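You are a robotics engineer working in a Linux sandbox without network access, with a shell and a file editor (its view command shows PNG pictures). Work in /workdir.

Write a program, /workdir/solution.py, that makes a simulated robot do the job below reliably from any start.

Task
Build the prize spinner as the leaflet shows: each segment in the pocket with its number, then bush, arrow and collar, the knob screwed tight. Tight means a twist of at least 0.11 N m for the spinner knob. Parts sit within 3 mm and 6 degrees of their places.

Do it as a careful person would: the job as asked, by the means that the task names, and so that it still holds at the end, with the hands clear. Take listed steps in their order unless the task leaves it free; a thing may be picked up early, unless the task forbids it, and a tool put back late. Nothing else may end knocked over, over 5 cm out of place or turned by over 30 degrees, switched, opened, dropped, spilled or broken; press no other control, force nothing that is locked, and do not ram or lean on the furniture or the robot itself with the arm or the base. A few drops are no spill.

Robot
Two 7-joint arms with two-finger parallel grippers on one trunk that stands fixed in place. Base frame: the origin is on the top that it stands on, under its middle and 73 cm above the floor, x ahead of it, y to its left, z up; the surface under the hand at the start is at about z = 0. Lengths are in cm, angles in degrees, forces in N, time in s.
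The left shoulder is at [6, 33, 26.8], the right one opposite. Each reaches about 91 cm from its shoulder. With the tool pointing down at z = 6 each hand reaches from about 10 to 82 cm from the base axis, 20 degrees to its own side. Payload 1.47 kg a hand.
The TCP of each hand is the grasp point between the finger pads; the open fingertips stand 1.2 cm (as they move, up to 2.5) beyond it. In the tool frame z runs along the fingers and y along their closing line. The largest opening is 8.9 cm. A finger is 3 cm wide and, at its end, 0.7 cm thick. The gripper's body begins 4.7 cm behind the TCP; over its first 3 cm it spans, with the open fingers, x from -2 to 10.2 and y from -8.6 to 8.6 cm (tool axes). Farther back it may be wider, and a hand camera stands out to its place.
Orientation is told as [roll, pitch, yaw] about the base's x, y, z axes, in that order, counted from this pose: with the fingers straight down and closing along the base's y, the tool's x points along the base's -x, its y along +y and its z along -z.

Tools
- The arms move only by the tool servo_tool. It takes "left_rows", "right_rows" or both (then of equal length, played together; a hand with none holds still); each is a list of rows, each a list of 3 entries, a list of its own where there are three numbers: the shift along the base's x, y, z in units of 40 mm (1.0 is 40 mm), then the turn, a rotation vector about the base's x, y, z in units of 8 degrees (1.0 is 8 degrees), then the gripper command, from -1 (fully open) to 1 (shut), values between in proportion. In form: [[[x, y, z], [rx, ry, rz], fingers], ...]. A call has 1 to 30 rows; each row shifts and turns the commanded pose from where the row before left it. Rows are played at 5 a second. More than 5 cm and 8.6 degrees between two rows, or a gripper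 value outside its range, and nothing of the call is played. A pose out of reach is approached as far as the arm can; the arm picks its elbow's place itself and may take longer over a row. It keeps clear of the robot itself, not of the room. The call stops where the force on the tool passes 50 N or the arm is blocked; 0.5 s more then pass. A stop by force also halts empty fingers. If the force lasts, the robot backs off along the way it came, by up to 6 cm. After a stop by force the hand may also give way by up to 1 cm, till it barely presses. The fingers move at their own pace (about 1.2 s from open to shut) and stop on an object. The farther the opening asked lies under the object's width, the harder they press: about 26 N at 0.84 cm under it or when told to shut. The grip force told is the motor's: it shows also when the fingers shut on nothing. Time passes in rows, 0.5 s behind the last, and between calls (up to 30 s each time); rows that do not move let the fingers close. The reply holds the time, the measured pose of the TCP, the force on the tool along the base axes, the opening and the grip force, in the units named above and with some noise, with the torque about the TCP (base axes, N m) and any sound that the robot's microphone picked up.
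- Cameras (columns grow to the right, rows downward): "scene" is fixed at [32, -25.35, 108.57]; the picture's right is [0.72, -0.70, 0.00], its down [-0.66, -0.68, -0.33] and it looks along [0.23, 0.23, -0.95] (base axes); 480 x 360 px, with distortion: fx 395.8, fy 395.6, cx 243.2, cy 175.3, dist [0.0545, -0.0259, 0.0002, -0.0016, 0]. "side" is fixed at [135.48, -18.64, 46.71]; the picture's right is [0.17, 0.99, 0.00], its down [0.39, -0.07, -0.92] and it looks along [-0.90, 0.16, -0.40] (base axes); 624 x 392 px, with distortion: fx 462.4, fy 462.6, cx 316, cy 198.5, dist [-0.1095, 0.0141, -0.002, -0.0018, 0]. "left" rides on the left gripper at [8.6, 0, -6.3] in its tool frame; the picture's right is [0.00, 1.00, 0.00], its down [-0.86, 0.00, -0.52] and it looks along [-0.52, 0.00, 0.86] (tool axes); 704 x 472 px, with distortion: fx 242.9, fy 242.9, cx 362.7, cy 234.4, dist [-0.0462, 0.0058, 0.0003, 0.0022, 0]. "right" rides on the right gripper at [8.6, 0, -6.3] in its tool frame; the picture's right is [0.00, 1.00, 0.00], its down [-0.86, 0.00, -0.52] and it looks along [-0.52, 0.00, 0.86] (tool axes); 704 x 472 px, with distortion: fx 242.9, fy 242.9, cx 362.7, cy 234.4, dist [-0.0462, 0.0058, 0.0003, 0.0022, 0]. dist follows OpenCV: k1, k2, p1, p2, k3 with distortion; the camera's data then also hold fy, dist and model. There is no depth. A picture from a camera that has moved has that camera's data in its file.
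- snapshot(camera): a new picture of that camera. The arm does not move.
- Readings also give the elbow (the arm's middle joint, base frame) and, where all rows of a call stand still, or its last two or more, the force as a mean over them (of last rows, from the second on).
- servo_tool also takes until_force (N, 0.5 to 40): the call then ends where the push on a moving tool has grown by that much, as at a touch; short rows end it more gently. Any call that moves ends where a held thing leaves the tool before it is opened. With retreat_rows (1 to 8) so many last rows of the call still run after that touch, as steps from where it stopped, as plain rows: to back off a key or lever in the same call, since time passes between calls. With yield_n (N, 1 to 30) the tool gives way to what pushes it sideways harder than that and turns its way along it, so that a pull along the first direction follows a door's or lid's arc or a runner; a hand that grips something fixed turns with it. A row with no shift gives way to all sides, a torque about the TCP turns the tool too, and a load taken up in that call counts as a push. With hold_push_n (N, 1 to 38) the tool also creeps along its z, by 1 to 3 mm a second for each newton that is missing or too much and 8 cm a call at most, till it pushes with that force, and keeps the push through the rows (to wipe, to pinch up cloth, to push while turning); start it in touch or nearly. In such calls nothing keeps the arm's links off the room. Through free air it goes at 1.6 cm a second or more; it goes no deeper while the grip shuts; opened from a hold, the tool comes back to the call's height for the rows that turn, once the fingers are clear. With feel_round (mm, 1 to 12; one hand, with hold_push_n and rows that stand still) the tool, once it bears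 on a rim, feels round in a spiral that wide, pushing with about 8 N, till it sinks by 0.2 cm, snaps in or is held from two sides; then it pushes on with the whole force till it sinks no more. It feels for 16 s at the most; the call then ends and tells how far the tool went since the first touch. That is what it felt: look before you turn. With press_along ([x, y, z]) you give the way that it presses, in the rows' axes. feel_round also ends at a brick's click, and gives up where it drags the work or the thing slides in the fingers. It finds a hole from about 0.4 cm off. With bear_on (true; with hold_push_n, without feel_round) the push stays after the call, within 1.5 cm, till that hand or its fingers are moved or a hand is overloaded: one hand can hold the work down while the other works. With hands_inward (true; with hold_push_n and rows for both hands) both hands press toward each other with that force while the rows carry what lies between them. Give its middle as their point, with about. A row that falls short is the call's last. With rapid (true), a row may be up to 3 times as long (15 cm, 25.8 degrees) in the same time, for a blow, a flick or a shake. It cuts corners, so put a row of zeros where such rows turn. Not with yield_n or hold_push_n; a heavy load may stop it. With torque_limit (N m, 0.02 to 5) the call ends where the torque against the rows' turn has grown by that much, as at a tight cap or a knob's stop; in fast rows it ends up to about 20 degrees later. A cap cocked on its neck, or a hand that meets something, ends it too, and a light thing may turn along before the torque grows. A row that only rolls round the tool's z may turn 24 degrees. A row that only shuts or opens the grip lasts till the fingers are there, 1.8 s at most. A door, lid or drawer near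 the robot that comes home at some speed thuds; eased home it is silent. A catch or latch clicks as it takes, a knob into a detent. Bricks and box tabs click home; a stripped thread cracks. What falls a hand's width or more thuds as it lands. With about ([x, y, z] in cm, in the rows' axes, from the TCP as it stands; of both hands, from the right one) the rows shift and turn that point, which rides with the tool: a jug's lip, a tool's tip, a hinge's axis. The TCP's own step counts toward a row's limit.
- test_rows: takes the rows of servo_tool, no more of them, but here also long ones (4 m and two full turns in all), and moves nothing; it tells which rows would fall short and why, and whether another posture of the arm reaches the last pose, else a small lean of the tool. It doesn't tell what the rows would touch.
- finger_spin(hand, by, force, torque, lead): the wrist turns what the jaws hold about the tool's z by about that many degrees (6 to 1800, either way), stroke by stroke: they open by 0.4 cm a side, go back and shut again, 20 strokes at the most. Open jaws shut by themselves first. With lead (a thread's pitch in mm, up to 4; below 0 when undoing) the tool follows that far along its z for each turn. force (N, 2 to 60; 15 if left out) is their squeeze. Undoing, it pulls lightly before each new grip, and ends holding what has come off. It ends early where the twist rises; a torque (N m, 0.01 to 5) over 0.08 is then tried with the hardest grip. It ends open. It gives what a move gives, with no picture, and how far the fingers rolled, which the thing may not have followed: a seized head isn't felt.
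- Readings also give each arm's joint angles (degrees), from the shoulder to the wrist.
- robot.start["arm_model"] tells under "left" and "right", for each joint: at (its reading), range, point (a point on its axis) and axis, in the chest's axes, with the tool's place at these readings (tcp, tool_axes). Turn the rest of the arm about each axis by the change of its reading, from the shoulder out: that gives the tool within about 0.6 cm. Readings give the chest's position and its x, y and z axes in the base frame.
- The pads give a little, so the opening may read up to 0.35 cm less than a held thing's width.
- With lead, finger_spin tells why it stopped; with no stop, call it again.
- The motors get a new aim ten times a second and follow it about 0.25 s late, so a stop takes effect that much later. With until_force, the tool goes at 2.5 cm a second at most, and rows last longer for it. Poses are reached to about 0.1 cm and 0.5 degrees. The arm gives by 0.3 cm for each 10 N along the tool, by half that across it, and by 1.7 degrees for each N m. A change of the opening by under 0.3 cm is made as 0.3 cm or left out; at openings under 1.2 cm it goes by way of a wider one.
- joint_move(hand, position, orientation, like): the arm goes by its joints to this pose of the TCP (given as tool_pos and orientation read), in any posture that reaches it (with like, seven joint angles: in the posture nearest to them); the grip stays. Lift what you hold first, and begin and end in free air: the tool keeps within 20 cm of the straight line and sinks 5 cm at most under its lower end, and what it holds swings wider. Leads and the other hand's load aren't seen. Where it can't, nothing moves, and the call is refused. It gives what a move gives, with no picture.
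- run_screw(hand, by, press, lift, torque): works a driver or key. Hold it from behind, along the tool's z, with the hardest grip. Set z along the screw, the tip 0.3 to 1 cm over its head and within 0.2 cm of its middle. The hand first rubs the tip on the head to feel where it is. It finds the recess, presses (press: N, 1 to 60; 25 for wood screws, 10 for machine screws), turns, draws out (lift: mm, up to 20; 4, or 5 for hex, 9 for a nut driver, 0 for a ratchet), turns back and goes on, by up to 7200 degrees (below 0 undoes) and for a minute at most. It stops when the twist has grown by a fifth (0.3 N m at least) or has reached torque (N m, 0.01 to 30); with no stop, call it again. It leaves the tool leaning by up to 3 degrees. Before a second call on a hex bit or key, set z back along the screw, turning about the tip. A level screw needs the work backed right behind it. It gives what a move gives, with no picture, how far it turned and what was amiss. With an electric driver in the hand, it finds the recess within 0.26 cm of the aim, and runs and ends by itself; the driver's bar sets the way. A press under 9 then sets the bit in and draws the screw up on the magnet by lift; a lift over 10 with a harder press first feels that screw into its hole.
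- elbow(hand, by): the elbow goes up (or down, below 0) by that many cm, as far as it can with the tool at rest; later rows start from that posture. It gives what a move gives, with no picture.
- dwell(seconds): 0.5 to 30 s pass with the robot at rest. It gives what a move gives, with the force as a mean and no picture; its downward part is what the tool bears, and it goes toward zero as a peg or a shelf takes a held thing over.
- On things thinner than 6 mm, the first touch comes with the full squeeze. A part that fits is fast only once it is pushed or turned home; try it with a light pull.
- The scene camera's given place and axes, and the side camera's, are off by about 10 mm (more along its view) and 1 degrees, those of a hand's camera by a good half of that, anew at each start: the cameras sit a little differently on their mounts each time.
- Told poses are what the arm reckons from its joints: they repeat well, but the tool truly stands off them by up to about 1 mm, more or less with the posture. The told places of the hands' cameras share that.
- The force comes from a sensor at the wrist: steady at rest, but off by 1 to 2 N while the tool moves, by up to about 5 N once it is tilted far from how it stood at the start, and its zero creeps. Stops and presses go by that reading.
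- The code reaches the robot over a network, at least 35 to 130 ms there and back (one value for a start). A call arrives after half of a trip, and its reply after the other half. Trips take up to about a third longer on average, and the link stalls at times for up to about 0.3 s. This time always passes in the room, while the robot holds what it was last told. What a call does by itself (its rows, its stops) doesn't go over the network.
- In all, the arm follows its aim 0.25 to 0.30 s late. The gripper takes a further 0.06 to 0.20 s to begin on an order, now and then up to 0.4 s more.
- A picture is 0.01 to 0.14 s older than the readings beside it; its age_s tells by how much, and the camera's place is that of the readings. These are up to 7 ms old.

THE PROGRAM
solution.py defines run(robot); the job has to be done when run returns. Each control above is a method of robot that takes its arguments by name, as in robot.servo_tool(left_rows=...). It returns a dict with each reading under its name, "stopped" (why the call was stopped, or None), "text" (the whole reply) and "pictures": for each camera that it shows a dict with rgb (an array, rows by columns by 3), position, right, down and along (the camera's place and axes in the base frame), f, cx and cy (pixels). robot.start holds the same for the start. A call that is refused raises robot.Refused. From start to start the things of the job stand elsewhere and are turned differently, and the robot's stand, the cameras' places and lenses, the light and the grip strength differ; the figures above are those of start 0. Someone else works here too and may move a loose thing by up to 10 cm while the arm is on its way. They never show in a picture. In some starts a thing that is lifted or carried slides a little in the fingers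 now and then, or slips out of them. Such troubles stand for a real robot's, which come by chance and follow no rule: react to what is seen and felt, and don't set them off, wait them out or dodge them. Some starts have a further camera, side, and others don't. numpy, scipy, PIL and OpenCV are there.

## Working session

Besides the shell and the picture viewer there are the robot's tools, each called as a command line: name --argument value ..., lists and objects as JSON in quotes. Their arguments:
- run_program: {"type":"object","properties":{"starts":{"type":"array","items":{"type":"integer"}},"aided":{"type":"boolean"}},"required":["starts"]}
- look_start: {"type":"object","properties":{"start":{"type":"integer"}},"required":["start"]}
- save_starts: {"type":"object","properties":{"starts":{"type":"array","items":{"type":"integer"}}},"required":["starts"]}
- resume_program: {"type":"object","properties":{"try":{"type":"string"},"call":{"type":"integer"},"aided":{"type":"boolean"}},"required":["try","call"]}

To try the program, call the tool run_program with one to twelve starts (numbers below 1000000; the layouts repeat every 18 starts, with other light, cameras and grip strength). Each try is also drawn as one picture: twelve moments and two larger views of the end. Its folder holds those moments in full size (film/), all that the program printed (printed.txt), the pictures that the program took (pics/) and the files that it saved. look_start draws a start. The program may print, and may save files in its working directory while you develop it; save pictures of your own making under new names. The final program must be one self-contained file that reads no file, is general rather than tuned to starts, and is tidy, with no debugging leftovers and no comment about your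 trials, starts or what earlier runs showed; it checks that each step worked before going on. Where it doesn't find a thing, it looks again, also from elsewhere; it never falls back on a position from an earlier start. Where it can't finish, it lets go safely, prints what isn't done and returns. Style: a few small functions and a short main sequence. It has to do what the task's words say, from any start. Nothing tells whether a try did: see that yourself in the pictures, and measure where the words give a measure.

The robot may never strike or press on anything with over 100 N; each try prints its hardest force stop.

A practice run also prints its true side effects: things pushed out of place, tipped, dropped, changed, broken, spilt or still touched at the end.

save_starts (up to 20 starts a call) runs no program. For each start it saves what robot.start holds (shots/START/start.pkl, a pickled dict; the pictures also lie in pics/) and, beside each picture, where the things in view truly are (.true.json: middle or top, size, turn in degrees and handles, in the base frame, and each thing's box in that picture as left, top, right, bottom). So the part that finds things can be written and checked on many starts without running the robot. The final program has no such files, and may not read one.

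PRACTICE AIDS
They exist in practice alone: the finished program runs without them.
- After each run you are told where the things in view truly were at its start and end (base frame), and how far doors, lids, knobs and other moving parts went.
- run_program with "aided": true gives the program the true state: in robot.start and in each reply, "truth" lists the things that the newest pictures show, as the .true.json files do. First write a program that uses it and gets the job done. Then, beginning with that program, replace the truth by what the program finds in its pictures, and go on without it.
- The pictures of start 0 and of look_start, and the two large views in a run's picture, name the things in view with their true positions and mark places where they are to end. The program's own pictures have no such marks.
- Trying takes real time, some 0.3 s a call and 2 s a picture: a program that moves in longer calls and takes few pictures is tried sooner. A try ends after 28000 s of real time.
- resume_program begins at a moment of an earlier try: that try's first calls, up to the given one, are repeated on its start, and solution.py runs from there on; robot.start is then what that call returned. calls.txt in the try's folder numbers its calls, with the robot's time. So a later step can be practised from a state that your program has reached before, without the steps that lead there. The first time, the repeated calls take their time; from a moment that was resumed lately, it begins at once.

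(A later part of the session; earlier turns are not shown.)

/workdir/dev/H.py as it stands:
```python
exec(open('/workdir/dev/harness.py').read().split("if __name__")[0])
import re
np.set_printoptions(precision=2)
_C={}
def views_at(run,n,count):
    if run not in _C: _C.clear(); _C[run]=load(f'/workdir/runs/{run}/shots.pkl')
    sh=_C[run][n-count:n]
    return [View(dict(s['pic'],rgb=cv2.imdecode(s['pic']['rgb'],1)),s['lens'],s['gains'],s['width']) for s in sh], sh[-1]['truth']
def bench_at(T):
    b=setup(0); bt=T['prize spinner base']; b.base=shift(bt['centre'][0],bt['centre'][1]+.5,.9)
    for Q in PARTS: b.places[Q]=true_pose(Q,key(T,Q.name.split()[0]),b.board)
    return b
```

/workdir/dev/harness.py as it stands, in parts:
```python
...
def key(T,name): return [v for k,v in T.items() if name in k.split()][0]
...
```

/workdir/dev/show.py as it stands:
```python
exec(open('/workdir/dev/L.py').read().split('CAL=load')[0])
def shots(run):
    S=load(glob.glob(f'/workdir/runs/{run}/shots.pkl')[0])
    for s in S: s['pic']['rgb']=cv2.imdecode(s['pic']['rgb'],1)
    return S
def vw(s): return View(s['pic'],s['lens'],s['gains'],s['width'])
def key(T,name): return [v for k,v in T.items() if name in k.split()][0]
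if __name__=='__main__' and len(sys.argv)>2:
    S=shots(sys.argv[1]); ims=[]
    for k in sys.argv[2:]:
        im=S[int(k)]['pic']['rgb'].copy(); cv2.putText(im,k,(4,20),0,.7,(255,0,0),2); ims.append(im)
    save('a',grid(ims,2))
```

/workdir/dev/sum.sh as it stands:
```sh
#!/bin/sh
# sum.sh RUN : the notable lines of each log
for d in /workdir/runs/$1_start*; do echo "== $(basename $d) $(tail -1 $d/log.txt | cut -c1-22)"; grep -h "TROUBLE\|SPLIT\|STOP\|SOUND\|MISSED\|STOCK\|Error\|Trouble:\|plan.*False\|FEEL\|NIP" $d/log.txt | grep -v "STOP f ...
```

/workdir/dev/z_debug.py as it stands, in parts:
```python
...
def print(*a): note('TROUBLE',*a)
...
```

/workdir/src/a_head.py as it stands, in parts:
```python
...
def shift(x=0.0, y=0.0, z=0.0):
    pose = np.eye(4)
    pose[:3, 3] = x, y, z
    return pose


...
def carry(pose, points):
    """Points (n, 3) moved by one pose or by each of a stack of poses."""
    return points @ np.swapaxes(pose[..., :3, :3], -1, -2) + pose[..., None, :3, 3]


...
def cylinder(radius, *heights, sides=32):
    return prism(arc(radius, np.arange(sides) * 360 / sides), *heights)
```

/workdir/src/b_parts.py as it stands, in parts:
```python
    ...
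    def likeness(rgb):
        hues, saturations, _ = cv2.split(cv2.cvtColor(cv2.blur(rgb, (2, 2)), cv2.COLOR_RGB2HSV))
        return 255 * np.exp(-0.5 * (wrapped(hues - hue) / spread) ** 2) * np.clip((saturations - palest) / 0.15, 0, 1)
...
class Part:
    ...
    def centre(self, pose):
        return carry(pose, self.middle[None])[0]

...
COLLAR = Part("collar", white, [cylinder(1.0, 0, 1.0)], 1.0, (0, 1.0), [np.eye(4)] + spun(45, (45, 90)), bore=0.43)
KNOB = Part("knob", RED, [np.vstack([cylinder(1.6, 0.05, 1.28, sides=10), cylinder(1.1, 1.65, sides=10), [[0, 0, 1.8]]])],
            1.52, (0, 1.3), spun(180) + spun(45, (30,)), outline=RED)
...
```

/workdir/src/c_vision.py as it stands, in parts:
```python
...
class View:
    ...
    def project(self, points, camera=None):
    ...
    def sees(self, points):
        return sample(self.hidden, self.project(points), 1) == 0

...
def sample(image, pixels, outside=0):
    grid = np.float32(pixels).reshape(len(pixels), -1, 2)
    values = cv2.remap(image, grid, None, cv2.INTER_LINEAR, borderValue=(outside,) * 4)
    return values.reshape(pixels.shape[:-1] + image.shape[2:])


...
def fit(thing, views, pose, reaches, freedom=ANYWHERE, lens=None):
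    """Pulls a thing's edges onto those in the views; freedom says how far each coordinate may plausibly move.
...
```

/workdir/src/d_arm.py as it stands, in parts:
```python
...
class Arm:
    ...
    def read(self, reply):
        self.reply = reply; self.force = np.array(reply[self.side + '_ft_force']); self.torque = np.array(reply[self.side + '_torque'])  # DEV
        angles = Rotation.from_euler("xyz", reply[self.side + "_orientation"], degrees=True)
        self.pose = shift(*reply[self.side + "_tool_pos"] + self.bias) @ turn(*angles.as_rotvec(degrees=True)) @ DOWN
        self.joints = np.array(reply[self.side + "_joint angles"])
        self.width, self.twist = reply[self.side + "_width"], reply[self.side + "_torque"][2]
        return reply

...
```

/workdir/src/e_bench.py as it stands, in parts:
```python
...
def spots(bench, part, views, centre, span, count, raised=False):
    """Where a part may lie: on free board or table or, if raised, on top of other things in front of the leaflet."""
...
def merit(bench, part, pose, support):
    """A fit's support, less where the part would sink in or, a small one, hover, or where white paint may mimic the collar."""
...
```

run_program --starts '[102,96,97,100,104,105]' --aided true

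```text
start 102: the program ran to its end; ended at 916 s after 608 calls; force stops 0; side effects: none; picture: runs/027_start102/film.png
truly, at the start (base frame, cm): red spinner segment middle [66.5, 13.6, 2.0], turned 6.0 degrees; yellow spinner segment middle [29.5, 2.0, 2.0], turned -8.0 degrees; blue spinner segment middle [77.0, 13.6, 2.0], turned 4.0 degrees; orange spinner segment middle [19.0, 2.0, 2.0], turned 7.0 degrees; green spinner segment middle [66.5, 2.1, 2.0], turned -5.0 degrees; pink spinner segment middle [29.5, 13.5, 2.0], turned 8.0 degrees; teal spinner segment middle [13.5, 16.2, 1.9], turned 18.0 degrees; purple spinner segment middle [77.0, 2.1, 2.0], turned 3.0 degrees; spinner bush middle [32.0, -7.7, 2.0], turned 0.0 degrees; spinner arrow middle [75.7, -13.2, 1.4], turned 1.0 degrees; spinner collar middle [25.7, -6.0, 1.4], turned 91.0 degrees; spinner knob middle [24.6, -12.3, 1.8], turned -27.0 degrees; favour jar lid middle [40.0, 31.5, 8.1], turned -180.0 degrees; favour jar middle [40.0, 31.5, 4.3], turned -180.0 degrees; kraft party bag middle [24.0, 31.5, 5.9]; leaflet middle [66.0, 31.1, 13.3], turned 0.0 degrees
truly, at the end (base frame, cm): red spinner segment middle [47.9, 11.1, 3.4], turned 0.0 degrees; yellow spinner segment middle [52.7, 9.1, 3.4], turned -45.0 degrees; blue spinner segment middle [54.7, 4.3, 3.4], turned -89.0 degrees; orange spinner segment middle [52.7, -0.5, 3.4], turned -135.0 degrees; green spinner segment middle [47.9, -2.4, 3.4], turned -180.0 degrees; pink spinner segment middle [43.2, -0.4, 3.4], turned 135.0 degrees; teal spinner segment middle [41.2, 4.3, 3.4], turned 90.0 degrees; purple spinner segment middle [43.2, 9.1, 3.4], turned 45.0 degrees; spinner bush middle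 [48.0, 4.4, 4.0], turned 5.0 degrees; spinner arrow middle [49.2, 4.4, 5.8], turned 0.0 degrees; spinner collar middle [48.0, 4.4, 7.0], turned 90.0 degrees; spinner knob middle [48.0, 4.3, 8.5], turned -103.0 degrees; favour jar lid middle [40.0, 31.5, 8.1], turned -180.0 degrees; kraft party bag middle [24.0, 31.5, 5.9]; favour jar middle [40.0, 31.5, 4.3], turned -180.0 degrees

start 96: the program ran to its end; ended at 821 s after 525 calls; force stops 0; side effects: none; picture: runs/027_start96/film.png
truly, at the start (base frame, cm): red spinner segment middle [66.5, 13.5, 2.0], turned 6.0 degrees; yellow spinner segment middle [29.5, 2.0, 2.0], turned -8.0 degrees; blue spinner segment middle [77.0, 13.5, 2.0], turned 4.0 degrees; orange spinner segment middle [15.1, 5.2, 2.0], turned 89.0 degrees; green spinner segment middle [66.5, 2.0, 2.0], turned -5.0 degrees; pink spinner segment middle [29.5, 13.5, 2.0], turned 8.0 degrees; teal spinner segment middle [16.4, 16.8, 2.0], turned -75.0 degrees; purple spinner segment middle [77.0, 2.0, 2.0], turned 3.0 degrees; spinner bush middle [27.1, -5.1, 2.0], turned 101.0 degrees; spinner arrow middle [70.7, -7.2, 1.6], turned 0.0 degrees; spinner collar middle [28.9, -12.2, 1.4], turned 99.0 degrees; spinner knob middle [15.4, -12.6, 1.8], turned -138.0 degrees; favour jar lid middle [40.0, 31.5, 8.1], turned 180.0 degrees; kraft party bag middle [24.0, 31.5, 5.9]; favour jar middle [40.0, 31.5, 4.3], turned -180.0 degrees; prize spinner base middle [48.0, 3.8, 4.7], turned 0.0 degrees
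truly, at the end (base frame, cm): red spinner segment middle [48.1, 11.1, 3.4], turned 0.0 degrees; yellow spinner segment middle [52.8, 9.1, 3.4], turned -46.0 degrees; blue spinner segment middle [54.9, 4.2, 3.4], turned -90.0 degrees; orange spinner segment middle [52.8, -0.5, 3.4], turned -135.0 degrees; green spinner segment middle [48.0, -2.5, 3.4], turned -180.0 degrees; pink spinner segment middle [43.3, -0.5, 3.4], turned 135.0 degrees; teal spinner segment middle [41.2, 4.4, 3.4], turned 90.0 degrees; purple spinner segment middle [43.3, 9.0, 3.4], turned 45.0 degrees; spinner bush middle [48.0, 4.3, 4.0], turned 97.0 degrees; spinner arrow middle [49.2, 4.3, 5.8], turned 0.0 degrees; spinner collar middle [48.0, 4.3, 7.0], turned 101.0 degrees; spinner knob middle [48.0, 4.3, 8.5], turned -106.0 degrees; favour jar lid middle [40.0, 31.5, 8.1], turned 180.0 degrees; kraft party bag middle [24.0, 31.5, 5.9]; favour jar middle [40.0, 31.5, 4.3], turned -180.0 degrees

start 97: the program ran to its end; ended at 848 s after 547 calls; force stops 0; side effects: none; picture: runs/027_start97/film.png
truly, at the start (base frame, cm): red spinner segment middle [66.5, 13.5, 2.0], turned 6.0 degrees; yellow spinner segment middle [29.5, 2.0, 2.0], turned -8.0 degrees; blue spinner segment middle [77.0, 13.5, 2.0], turned 4.0 degrees; orange spinner segment middle [19.0, 2.0, 2.0], turned 7.0 degrees; green spinner segment middle [66.5, 2.0, 2.0], turned -5.0 degrees; pink spinner segment middle [29.5, 13.5, 2.0], turned 8.0 degrees; teal spinner segment middle [15.5, 15.4, 2.0], turned 56.0 degrees; purple spinner segment middle [81.2, 2.5, 2.0], turned 155.0 degrees; spinner bush middle [24.8, -15.2, 1.0], turned -172.0 degrees; spinner arrow middle [70.7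, -7.2, 1.6], turned 0.0 degrees; spinner collar middle [25.8, -7.7, 1.4], turned 0.0 degrees; spinner knob middle [16.5, -9.1, 1.8], turned -152.0 degrees; favour jar lid middle [40.0, 31.5, 8.1], turned 180.0 degrees; favour jar middle [40.0, 31.5, 4.3], turned -180.0 degrees; leaflet middle [66.0, 31.1, 13.3], turned 0.0 degrees; kraft party bag middle [24.0, 31.5, 5.9]
truly, at the end (base frame, cm): red spinner segment middle [48.0, 11.1, 3.4], turned -1.0 degrees; yellow spinner segment middle [52.7, 9.1, 3.4], turned -45.0 degrees; blue spinner segment middle [54.8, 4.2, 3.4], turned -90.0 degrees; orange spinner segment middle [52.7, -0.4, 3.4], turned -135.0 degrees; green spinner segment middle [48.0, -2.4, 3.4], turned 180.0 degrees; pink spinner segment middle [43.2, -0.5, 3.4], turned 135.0 degrees; teal spinner segment middle [41.2, 4.3, 3.4], turned 90.0 degrees; purple spinner segment middle [43.2, 9.1, 3.4], turned 45.0 degrees; spinner bush middle [48.0, 4.3, 4.0], turned 121.0 degrees; spinner arrow middle [49.2, 4.3, 5.8], turned 0.0 degrees; spinner collar middle [48.0, 4.3, 7.0], turned -12.0 degrees; spinner knob middle [48.0, 4.3, 8.5], turned -44.0 degrees; favour jar lid middle [40.0, 31.5, 8.1], turned 180.0 degrees; kraft party bag middle [24.0, 31.5, 5.9]; favour jar middle [40.0, 31.5, 4.3], turned -180.0 degrees

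start 100: the program ran to its end; ended at 841 s after 545 calls; force stops 0; side effects: none; picture: runs/027_start100/film.png
truly, at the start (base frame, cm): red spinner segment middle [66.5, 13.6, 2.0], turned 6.0 degrees; yellow spinner segment middle [29.5, 2.0, 2.0], turned -8.0 degrees; blue spinner segment middle [77.0, 13.6, 2.0], turned 4.0 degrees; orange spinner segment middle [19.0, 2.0, 2.0], turned 7.0 degrees; green spinner segment middle [66.5, 2.1, 2.0], turned -5.0 degrees; pink spinner segment middle [29.5, 13.5, 2.0], turned 8.0 degrees; teal spinner segment middle [15.7, 17.1, 2.0], turned 61.0 degrees; purple spinner segment middle [77.0, 2.1, 2.0], turned 3.0 degrees; spinner bush middle [27.4, -8.1, 2.0], turned 98.0 degrees; spinner arrow middle [70.7, -7.2, 1.6], turned 0.0 degrees; spinner collar middle [14.2, -6.9, 1.4], turned 36.0 degrees; spinner knob middle [26.9, -13.6, 1.5], turned -68.0 degrees; favour jar lid middle [40.0, 31.5, 8.1], turned -180.0 degrees; favour jar middle [40.0, 31.5, 4.3], turned -180.0 degrees; kraft party bag middle [24.0, 31.5, 5.9]; prize spinner base middle [48.0, 3.8, 4.7], turned 0.0 degrees
truly, at the end (base frame, cm): red spinner segment middle [47.9, 11.0, 3.4], turned 0.0 degrees; yellow spinner segment middle [52.7, 9.0, 3.4], turned -45.0 degrees; blue spinner segment middle [54.8, 4.2, 3.4], turned -90.0 degrees; orange spinner segment middle [52.7, -0.5, 3.4], turned -134.0 degrees; green spinner segment middle [48.0, -2.5, 3.4], turned 180.0 degrees; pink spinner segment middle [43.2, -0.5, 3.4], turned 136.0 degrees; teal spinner segment middle [41.2, 4.3, 3.4], turned 90.0 degrees; purple spinner segment middle [43.2, 9.0, 3.4], turned 45.0 degrees; spinner bush middle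 [48.0, 4.3, 4.0], turned 97.0 degrees; spinner arrow middle [49.2, 4.3, 5.8], turned 0.0 degrees; spinner collar middle [48.0, 4.3, 7.0], turned 24.0 degrees; spinner knob middle [48.0, 4.3, 8.5], turned -12.0 degrees; favour jar lid middle [40.0, 31.5, 8.1], turned -180.0 degrees; kraft party bag middle [24.0, 31.5, 5.9]; favour jar middle [40.0, 31.5, 4.3], turned -180.0 degrees

start 104: the program ran to its end; ended at 835 s after 544 calls; force stops 0; side effects: none; picture: runs/027_start104/film.png
truly, at the start (base frame, cm): red spinner segment middle [66.5, 13.5, 2.0], turned 6.0 degrees; yellow spinner segment middle [29.5, 2.0, 2.0], turned -8.0 degrees; blue spinner segment middle [82.5, 14.8, 1.9], turned -105.0 degrees; orange spinner segment middle [14.2, 3.5, 2.0], turned -70.0 degrees; green spinner segment middle [66.5, 2.0, 2.0], turned -5.0 degrees; pink spinner segment middle [29.5, 13.5, 2.0], turned 8.0 degrees; teal spinner segment middle [14.5, 15.4, 2.0], turned -25.0 degrees; purple spinner segment middle [82.3, 1.2, 2.0], turned -4.0 degrees; spinner bush middle [14.4, -5.6, 2.0], turned 138.0 degrees; spinner arrow middle [70.7, -7.2, 1.6], turned 0.0 degrees; spinner collar middle [28.7, -6.3, 1.4], turned -135.0 degrees; spinner knob middle [22.1, -11.6, 1.8], turned -91.0 degrees; favour jar lid middle [40.0, 31.5, 8.1], turned 180.0 degrees; favour jar middle [40.0, 31.5, 4.3], turned -180.0 degrees; kraft party bag middle [24.0, 31.5, 5.9]; prize spinner base middle [48.0, 3.8, 4.7], turned 0.0 degrees
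truly, at the end (base frame, cm): red spinner segment middle [48.0, 11.2, 3.4], turned -1.0 degrees; yellow spinner segment middle [52.7, 9.1, 3.4], turned -46.0 degrees; blue spinner segment middle [54.6, 4.3, 3.4], turned -91.0 degrees; orange spinner segment middle [52.6, -0.4, 3.4], turned -136.0 degrees; green spinner segment middle [47.8, -2.5, 3.4], turned 180.0 degrees; pink spinner segment middle [43.0, -0.4, 3.4], turned 134.0 degrees; teal spinner segment middle [41.1, 4.5, 3.4], turned 89.0 degrees; purple spinner segment middle [43.2, 9.2, 3.4], turned 44.0 degrees; spinner bush middle [47.9, 4.5, 4.0], turned 122.0 degrees; spinner arrow middle [49.0, 4.4, 5.8], turned -1.0 degrees; spinner collar middle [47.9, 4.4, 7.0], turned -132.0 degrees; spinner knob middle [47.9, 4.4, 8.5], turned 17.0 degrees; favour jar lid middle [40.0, 31.5, 8.1], turned 180.0 degrees; kraft party bag middle [24.0, 31.5, 5.9]; favour jar middle [40.0, 31.5, 4.3], turned -180.0 degrees
truly, parts that move: second chair seat turns from 0 (shut) to 360 (open) degrees: 0 at the start, 0 to 0 on the way, 0 at the end

start 105: the program ran to its end; ended at 919 s after 606 calls; force stops 0; side effects: none; picture: runs/027_start105/film.png
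truly, at the start (base frame, cm): red spinner segment middle [66.5, 13.6, 2.0], turned 6.0 degrees; yellow spinner segment middle [18.5, 5.8, 2.0], turned 167.0 degrees; blue spinner segment middle [77.0, 13.6, 2.0], turned 4.0 degrees; orange spinner segment middle [13.7, -6.4, 2.0], turned -86.0 degrees; green spinner segment middle [66.5, 2.1, 2.0], turned -5.0 degrees; pink spinner segment middle [29.5, 13.5, 2.0], turned 8.0 degrees; teal spinner segment middle [14.4, 18.1, 2.0], turned -82.0 degrees; purple spinner segment middle [79.7, 2.2, 2.0], turned 81.0 degrees; spinner bush middle [26.1, 5.2, 2.0], turned 89.0 degrees; spinner arrow middle [70.7, -7.2, 1.6], turned 0.0 degrees; spinner collar middle [25.8, -14.0, 0.9], turned -174.0 degrees; spinner knob middle [21.2, -10.3, 1.8], turned -1.0 degrees; favour jar lid middle [40.0, 31.5, 8.1], turned -180.0 degrees; favour jar middle [40.0, 31.5, 4.3], turned -180.0 degrees; prize spinner base middle [48.0, 3.8, 4.7], turned 0.0 degrees; spinner kit board middle [48.0, 3.3, 0.5], turned 0.0 degrees
truly, at the end (base frame, cm): red spinner segment middle [47.9, 11.2, 3.4], turned 0.0 degrees; yellow spinner segment middle [52.7, 9.1, 3.4], turned -44.0 degrees; blue spinner segment middle [54.7, 4.4, 3.4], turned -90.0 degrees; orange spinner segment middle [52.8, -0.4, 3.4], turned -135.0 degrees; green spinner segment middle [48.0, -2.4, 3.4], turned 180.0 degrees; pink spinner segment middle [43.2, -0.4, 3.4], turned 136.0 degrees; teal spinner segment middle [41.1, 4.4, 3.4], turned 89.0 degrees; purple spinner segment middle [43.2, 9.2, 3.4], turned 45.0 degrees; spinner bush middle [48.0, 4.4, 4.0], turned 107.0 degrees; spinner arrow middle [49.2, 4.4, 5.8], turned 0.0 degrees; spinner collar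 middle [48.0, 4.4, 7.0], turned -54.0 degrees; spinner knob middle [48.0, 4.3, 8.5], turned 99.0 degrees; favour jar lid middle [40.0, 31.5, 8.1], turned -180.0 degrees; kraft party bag middle [24.0, 31.5, 5.9]; favour jar middle [40.0, 31.5, 4.3], turned -180.0 degrees
```

```bash
cd /workdir; dev/sum.sh 027 140 12; grep -h " lower .*True" runs/027*/log.txt | cut -c1-100 | awk '$5>0.2' | head -20
```

```text
== 027_start100 [841s #545 p153] end [
[514s #398 p115] plan collar right False tilt 10 [-0.65 -0.47  2.89] [25.15 -1.61  0.88] 0.0
[585s #453 p131] plan knob right False tilt 10 [ 0.41 -0.    3.  ] [27.27 -7.63  0.83] 0.0
[820s #528 p148] NIP [0.16 0.16] ([48.0, 4.3, 8.5], -12.0, 0) ([48.0, 3.8, 4.7], 0.0, 0)
== 027_start102 [916s #608 p178] end [
[79s #53 p15] STOCK wrong yellow segment [29.5, 2.0, 2.0] [31.06  3.61  1.16]
[79s #53 p15] STOCK wrong collar [25.7, -6.0, 1.4] [ 71.59 -11.03   0.88]
[218s #170 p48] STOP joint_move stopped (right hand): the held thing left the tool; the commanded pose is now the measured one
[218s #170 p48] MISSED [52.81 -0.27  7.56] -26.82 [18.9   1.91  7.27] [ 60.8  -2.2   9.  148.9   0.6  32.9 -45.9] stopped (right hand): the 
[218s #170 p48] TROUBLE the orange segment slipped out of the fingers; trying again
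[277s #217 p62] TROUBLE the green segment is no longer where it was; trying again
[481s #380 p109] STOP servo_tool stopped in row 2 (right hand): the held thing left the tool; the commanded pose is now the measured one
[481s #380 p109] MISSED [48.09  4.34 12.6 ] 36.74 [31.91 -7.63  6.69] [ 36.4  -2.7   7.9 150.6   1.2  31.9   1.9] stopped in row 2 (right ha
[481s #380 p109] TROUBLE the bush slipped out of the fingers; trying again
[897s #592 p173] NIP [0.11 0.11 0.15 0.17] ([48.0, 4.3, 8.5], -103.0, 0) ([48.0, 3.8, 4.7], 0.0, 0)
== 027_start104 [835s #544 p159] end [
[168s #123 p35] plan blue segment left False tilt 40 [-0.6  -0.44  3.68] [73.12 12.28  0.9 ] 0.0
[541s #419 p123] TROUBLE the collar is no longer where it was; trying again
[816s #528 p154] NIP [0.16 0.15] ([47.9, 4.4, 8.5], 17.0, 0) ([47.9, 3.9, 4.7], -1.0, 0)
== 027_start105 [918s #606 p173] end [
[80s #52 p15] STOCK wrong collar [25.8, -14.0, 0.9] [ 71.69 -11.2    0.76]
[101s #65 p18] TROUBLE the red segment is no longer where it was; trying again
[608s #469 p138] plan collar right False tilt 90 [-1.36 -1.87  1.1 ] [37.08 -7.55  1.53] 40.0
[898s #590 p168] NIP [0.09 0.15 0.12 0.12 0.17 0.16] ([48.0, 4.3, 8.5], 99.0, 0) ([48.0, 3.8, 4.7], 0.0, 0)
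== 027_start96 [821s #525 p148] end [
[561s #428 p126] plan knob right False tilt 20 [-0.06 -0.02  3.11] [27.11 -7.59  0.83] 0.0
[799s #507 p143] NIP [0.07 0.09 0.09 0.16 0.17] ([48.0, 4.3, 8.5], -106.0, 0) ([48.0, 3.8, 4.7], 0.0, 0)
== 027_start97 [848s #547 p151] end [
[431s #334 p95] plan bush left False tilt 60 [-2.26  0.    2.4 ] [25.12 -1.68  1.08] 10.0
[828s #530 p146] NIP [0.08 0.14 0.13 0.17 0.09 0.14 0.19 0.46] ([48.0, 4.3, 8.5], -44.0, 0) ([48.0, 3.8, 4.7], 0.0, 0)
[357s #273 p76] lower 0.23 [ 0.   0.7 -0.5] [ 0.04  0.04 -0.01] True
[359s #274 p76] lower 0.21 [ 0.   0.8 -0.4] [ 0.01  0.06 -0.01] True
[633s #489 p139] lower 0.64 [-0.2  0.2  0.4] [ 0.   -0.01  0.  ] True
[635s #490 p139] lower 0.64 [-0.6  0.5  0.3] [-0.02 -0.02  0.01] True
[697s #551 p164] lower 0.69 [0.1 0.7 0.2] [-0.13 -0.11  0.01] True
[699s #552 p164] lower 0.69 [0.2 0.1 0.3] [-0.13 -0.12  0.01] True
[110s #74 p20] lower 0.32 [-0.5  0.6  0.5] [-0.08 -0.02  0.01] True
[111s #75 p20] lower 0.29 [-0.4  0.9  0.5] [-0.11  0.01  0.02] True
[632s #489 p145] lower 0.72 [-0.1  1.2  0. ] [-0.15 -0.06  0.02] True
[633s #490 p145] lower 0.72 [0.4 1.1 0.4] [-0.13 -0.06  0.03] True
[709s #547 p159] lower 0.62 [0.8 0.  0.6] [-0.03  0.08  0.03] True
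[710s #548 p159] lower 0.62 [0.9 0.2 0.7] [-0.07  0.1   0.02] True
[610s #465 p134] lower 0.68 [ 0.2 -0.6  0.4] [0.1  0.05 0.  ] True
[612s #466 p134] lower 0.68 [ 0.4 -0.4  0.4] [0.09 0.05 0.  ] True
[398s #309 p87] lower 0.33 [0.  0.5 0.3] [-0.06 -0.04 -0.03] True
[400s #310 p87] lower 0.21 [-0.6  1.   0. ] [-0.09 -0.05  0.  ] True
[632s #485 p137] lower 0.68 [0.4 0.2 0.4] [0.01 0.01 0.  ] True
[634s #486 p137] lower 0.68 [ 0.6 -0.1  0.5] [0.02 0.03 0.  ] True
```

View /workdir/runs/027_start102/film.png

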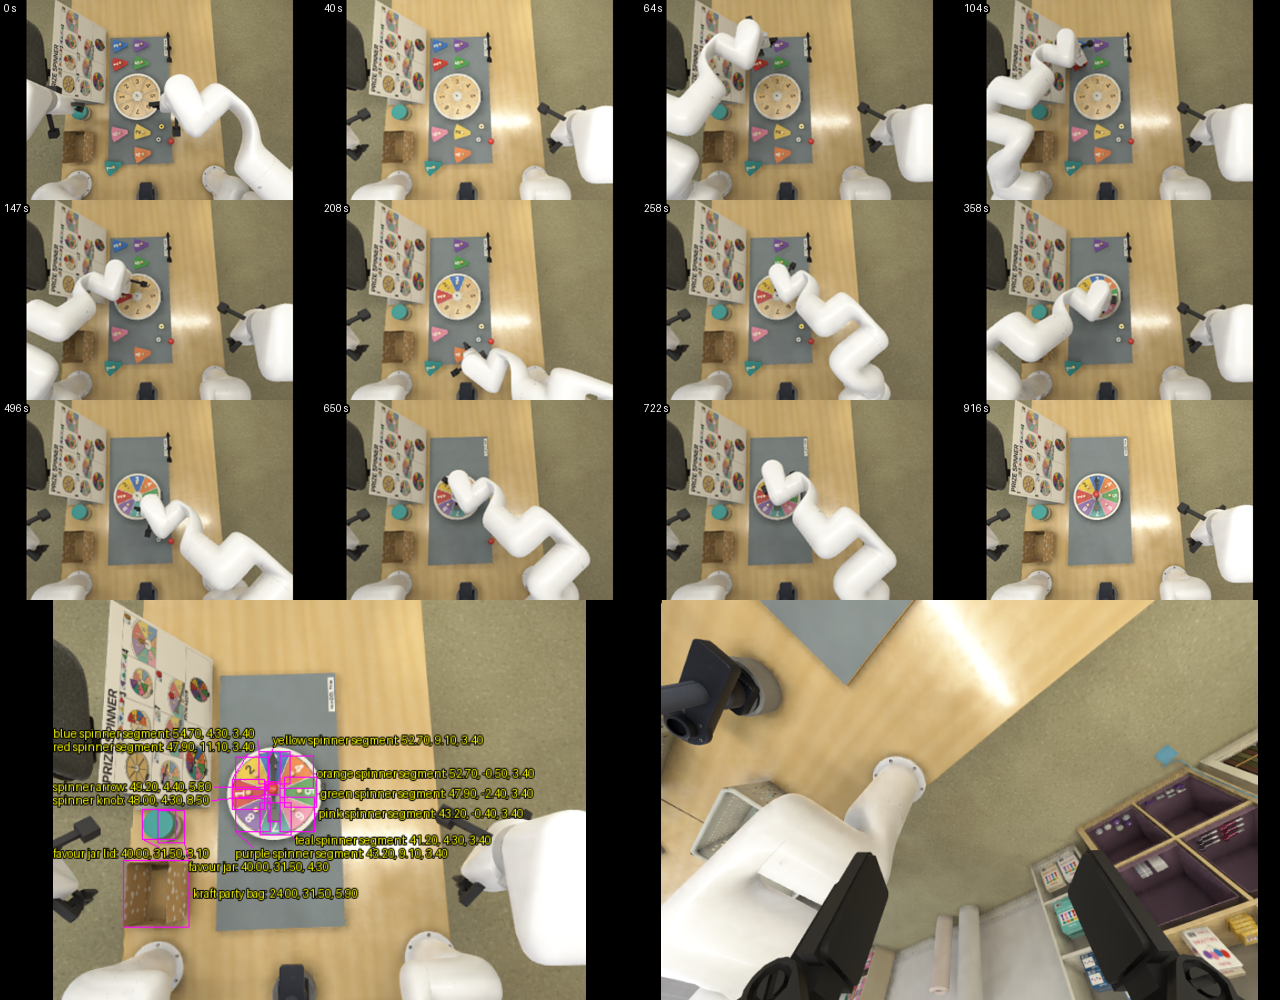

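```bash
cd /workdir && cat > dev/t29.py <<'P'
exec(open('/workdir/dev/H.py').read())
import inspect as I
for f in sorted(sum((glob.glob(f'/workdir/runs/{r}*/log.txt') for r in sys.argv[1:]),[])):
    run=f.split('/')[3]; l=[l for l in open(f) if 'recognise red' in l][0]; n=int(re.search(r'p(\d+)\]',l)[1])-2
    V,T=views_at(run,n,4); b=bench_at(T); del b.places[KNOB]; out=[]
    for P in COLLAR,:
        c=np.array(key(T,P.name)['centre'])
        for spot in spots(b,P,V,b.board[:3,3],(46,28),4):
            p,s=fit(P,V,spot[0],(4,3,2),np.array([1,1,.3,2,2,20]))
            ring=carry(shift(*p[:2,3],1.2),cylinder(1.7,0)); core=carry(shift(*P.centre(p)),cylinder(.7,.3))
            w=lambda pts:np.concatenate([sample(v.likeness(white),v.project(pts))[v.sees(pts)] for v in V])
            out.append(f"{'*' if np.linalg.norm(P.centre(p)-c)<1.5 else ''}({p[0,3]:.0f},{p[1,3]:.0f}) s{s:.2f} m{merit(b,P,p,s):.2f} r{np.percentile(w(ring),85)/np.median(w(core)):.2f}")
    print(run[4:],' | '.join(out),flush=True)
P
(OMP_NUM_THREADS=1 python3 dev/t29.py 024 025 021 > /tmp/o1 2>&1 & OMP_NUM_THREADS=1 python3 dev/t29.py 027 019 >/tmp/o2 2>&1; wait); cat /tmp/o1 /tmp/o2
```

```text
start56 *(27,-5) s0.61 m0.44 r0.55 | (76,-11) s0.44 m0.29 r0.80 | (79,-11) s0.39 m0.20 r0.68 | (72,-11) s0.51 m0.11 r0.80
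start59 *(21,-8) s0.55 m0.19 r0.64 | (48,17) s0.18 m-0.96 r1.02 | (79,-11) s0.37 m0.17 r0.68 | (74,-11) s0.36 m0.15 r0.95
start60 *(29,-12) s0.85 m0.71 r0.58 | (80,-11) s0.38 m0.24 r0.70 | (49,17) s0.17 m-1.02 r1.04 | (46,17) s0.19 m-0.97 r1.03
start61 *(26,-8) s0.83 m0.69 r0.66 | (79,-11) s0.39 m0.06 r0.73 | (72,-11) s0.48 m0.06 r0.90 | (77,-11) s0.33 m0.19 r1.10
start75 *(14,-12) s0.59 m0.45 r0.67 | (79,-11) s0.35 m0.21 r0.72 | (72,-11) s0.41 m0.27 r0.82 | (77,-11) s0.37 m0.23 r1.13
start80 *(25,-10) s0.70 m0.51 r0.74 | (79,-11) s0.38 m0.24 r0.79 | (77,-11) s0.33 m0.19 r1.04 | (72,-11) s0.45 m0.06 r0.94
start83 *(20,-13) s0.25 m0.11 r0.78 | (73,-11) s0.41 m0.03 r0.80 | (79,-11) s0.37 m0.23 r0.75 | (68,-13) s0.25 m-0.32 r1.08
start84 (72,-11) s0.44 m0.30 r0.68 | (79,-11) s0.43 m0.29 r0.74 | *(26,-6) s0.89 m0.68 r0.60 | (71,-14) s0.21 m-0.28 r1.08
start89 (77,-11) s0.40 m0.19 r0.86 | *(29,-13) s0.73 m0.59 r0.85 | (74,-11) s0.45 m0.27 r0.95 | (48,17) s0.14 m-0.94 r1.00
start90 *(25,-13) s0.86 m0.72 r0.58 | (74,-11) s0.42 m0.05 r0.88 | (76,-11) s0.43 m0.29 r0.97 | (79,-11) s0.38 m0.05 r0.77
start92 (76,-11) s0.47 m0.31 r0.82 | *(27,-5) s0.86 m0.69 r0.61 | (48,17) s0.21 m-0.94 r1.01 | (79,-11) s0.36 m0.22 r0.74
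start94 *(17,-13) s0.78 m0.48 r0.61 | (81,-11) s0.29 m0.15 r1.04 | (72,-11) s0.42 m0.28 r0.92 | (50,16) s0.21 m-0.93 r1.00
start37 *(17,10) s0.67 m0.53 r0.61 | (79,-11) s0.39 m0.25 r0.76 | (45,-7) s0.24 m-0.91 r0.99 | (71,-11) s0.48 m0.07 r0.84
start49 *(15,-12) s0.79 m0.55 r0.64 | (80,-11) s0.40 m0.25 r0.70 | (44,-7) s0.20 m-0.86 r0.99 | (48,17) s0.19 m-0.85 r1.01
start100 *(15,-7) s0.84 m0.60 r0.71 | (80,-11) s0.34 m0.12 r0.79 | (72,-11) s0.46 m0.00 r0.99 | (77,-11) s0.34 m0.20 r1.00
start102 (72,-11) s0.48 m0.18 r0.66 | (79,-11) s0.42 m0.28 r0.79 | (70,-14) s0.16 m-0.26 r1.00 | (77,-11) s0.39 m0.17 r0.98
start104 *(29,-6) s0.58 m0.39 r0.65 | (80,-11) s0.34 m0.20 r1.01 | (77,-11) s0.36 m0.22 r0.97 | (48,17) s0.15 m-0.84 r1.01
start105 *(26,-14) s0.26 m-0.24 r0.82 | (80,-11) s0.42 m0.28 r0.79 | (77,-11) s0.37 m0.18 r0.96 | (72,-11) s0.45 m0.31 r0.97
start96 *(29,-12) s0.80 m0.66 r0.63 | (79,-11) s0.39 m0.20 r0.76 | (71,-11) s0.42 m0.26 r0.77 | (77,-11) s0.38 m0.24 r1.04
start97 *(26,-8) s0.75 m0.61 r0.61 | (79,-11) s0.39 m0.25 r0.73 | (77,-11) s0.36 m0.22 r1.06 | (72,-11) s0.49 m0.13 r0.78
```

```bash
cd /workdir && grep "recognise collar" runs/027_start102/log.txt | cut -c1-100; python3 dev/show.py 027_start102 11 12 13 14
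```

```text
[590s #465 p136] recognise collar 0.53 [ 79.38 -11.64   2.12] 97.19
[599s #472 p139] recognise collar 0.21 [ 79.53 -10.72   1.39] 67.1
[608s #479 p142] recognise collar 0.0 [54.06 -2.44  3.43] 103.03
[638s #502 p149] recognise collar 0.73 [25.64 -5.94  0.8 ] 1.03
[667s #526 p156] recognise collar 0.81 [47.9   4.44  6.46] 0.17
```

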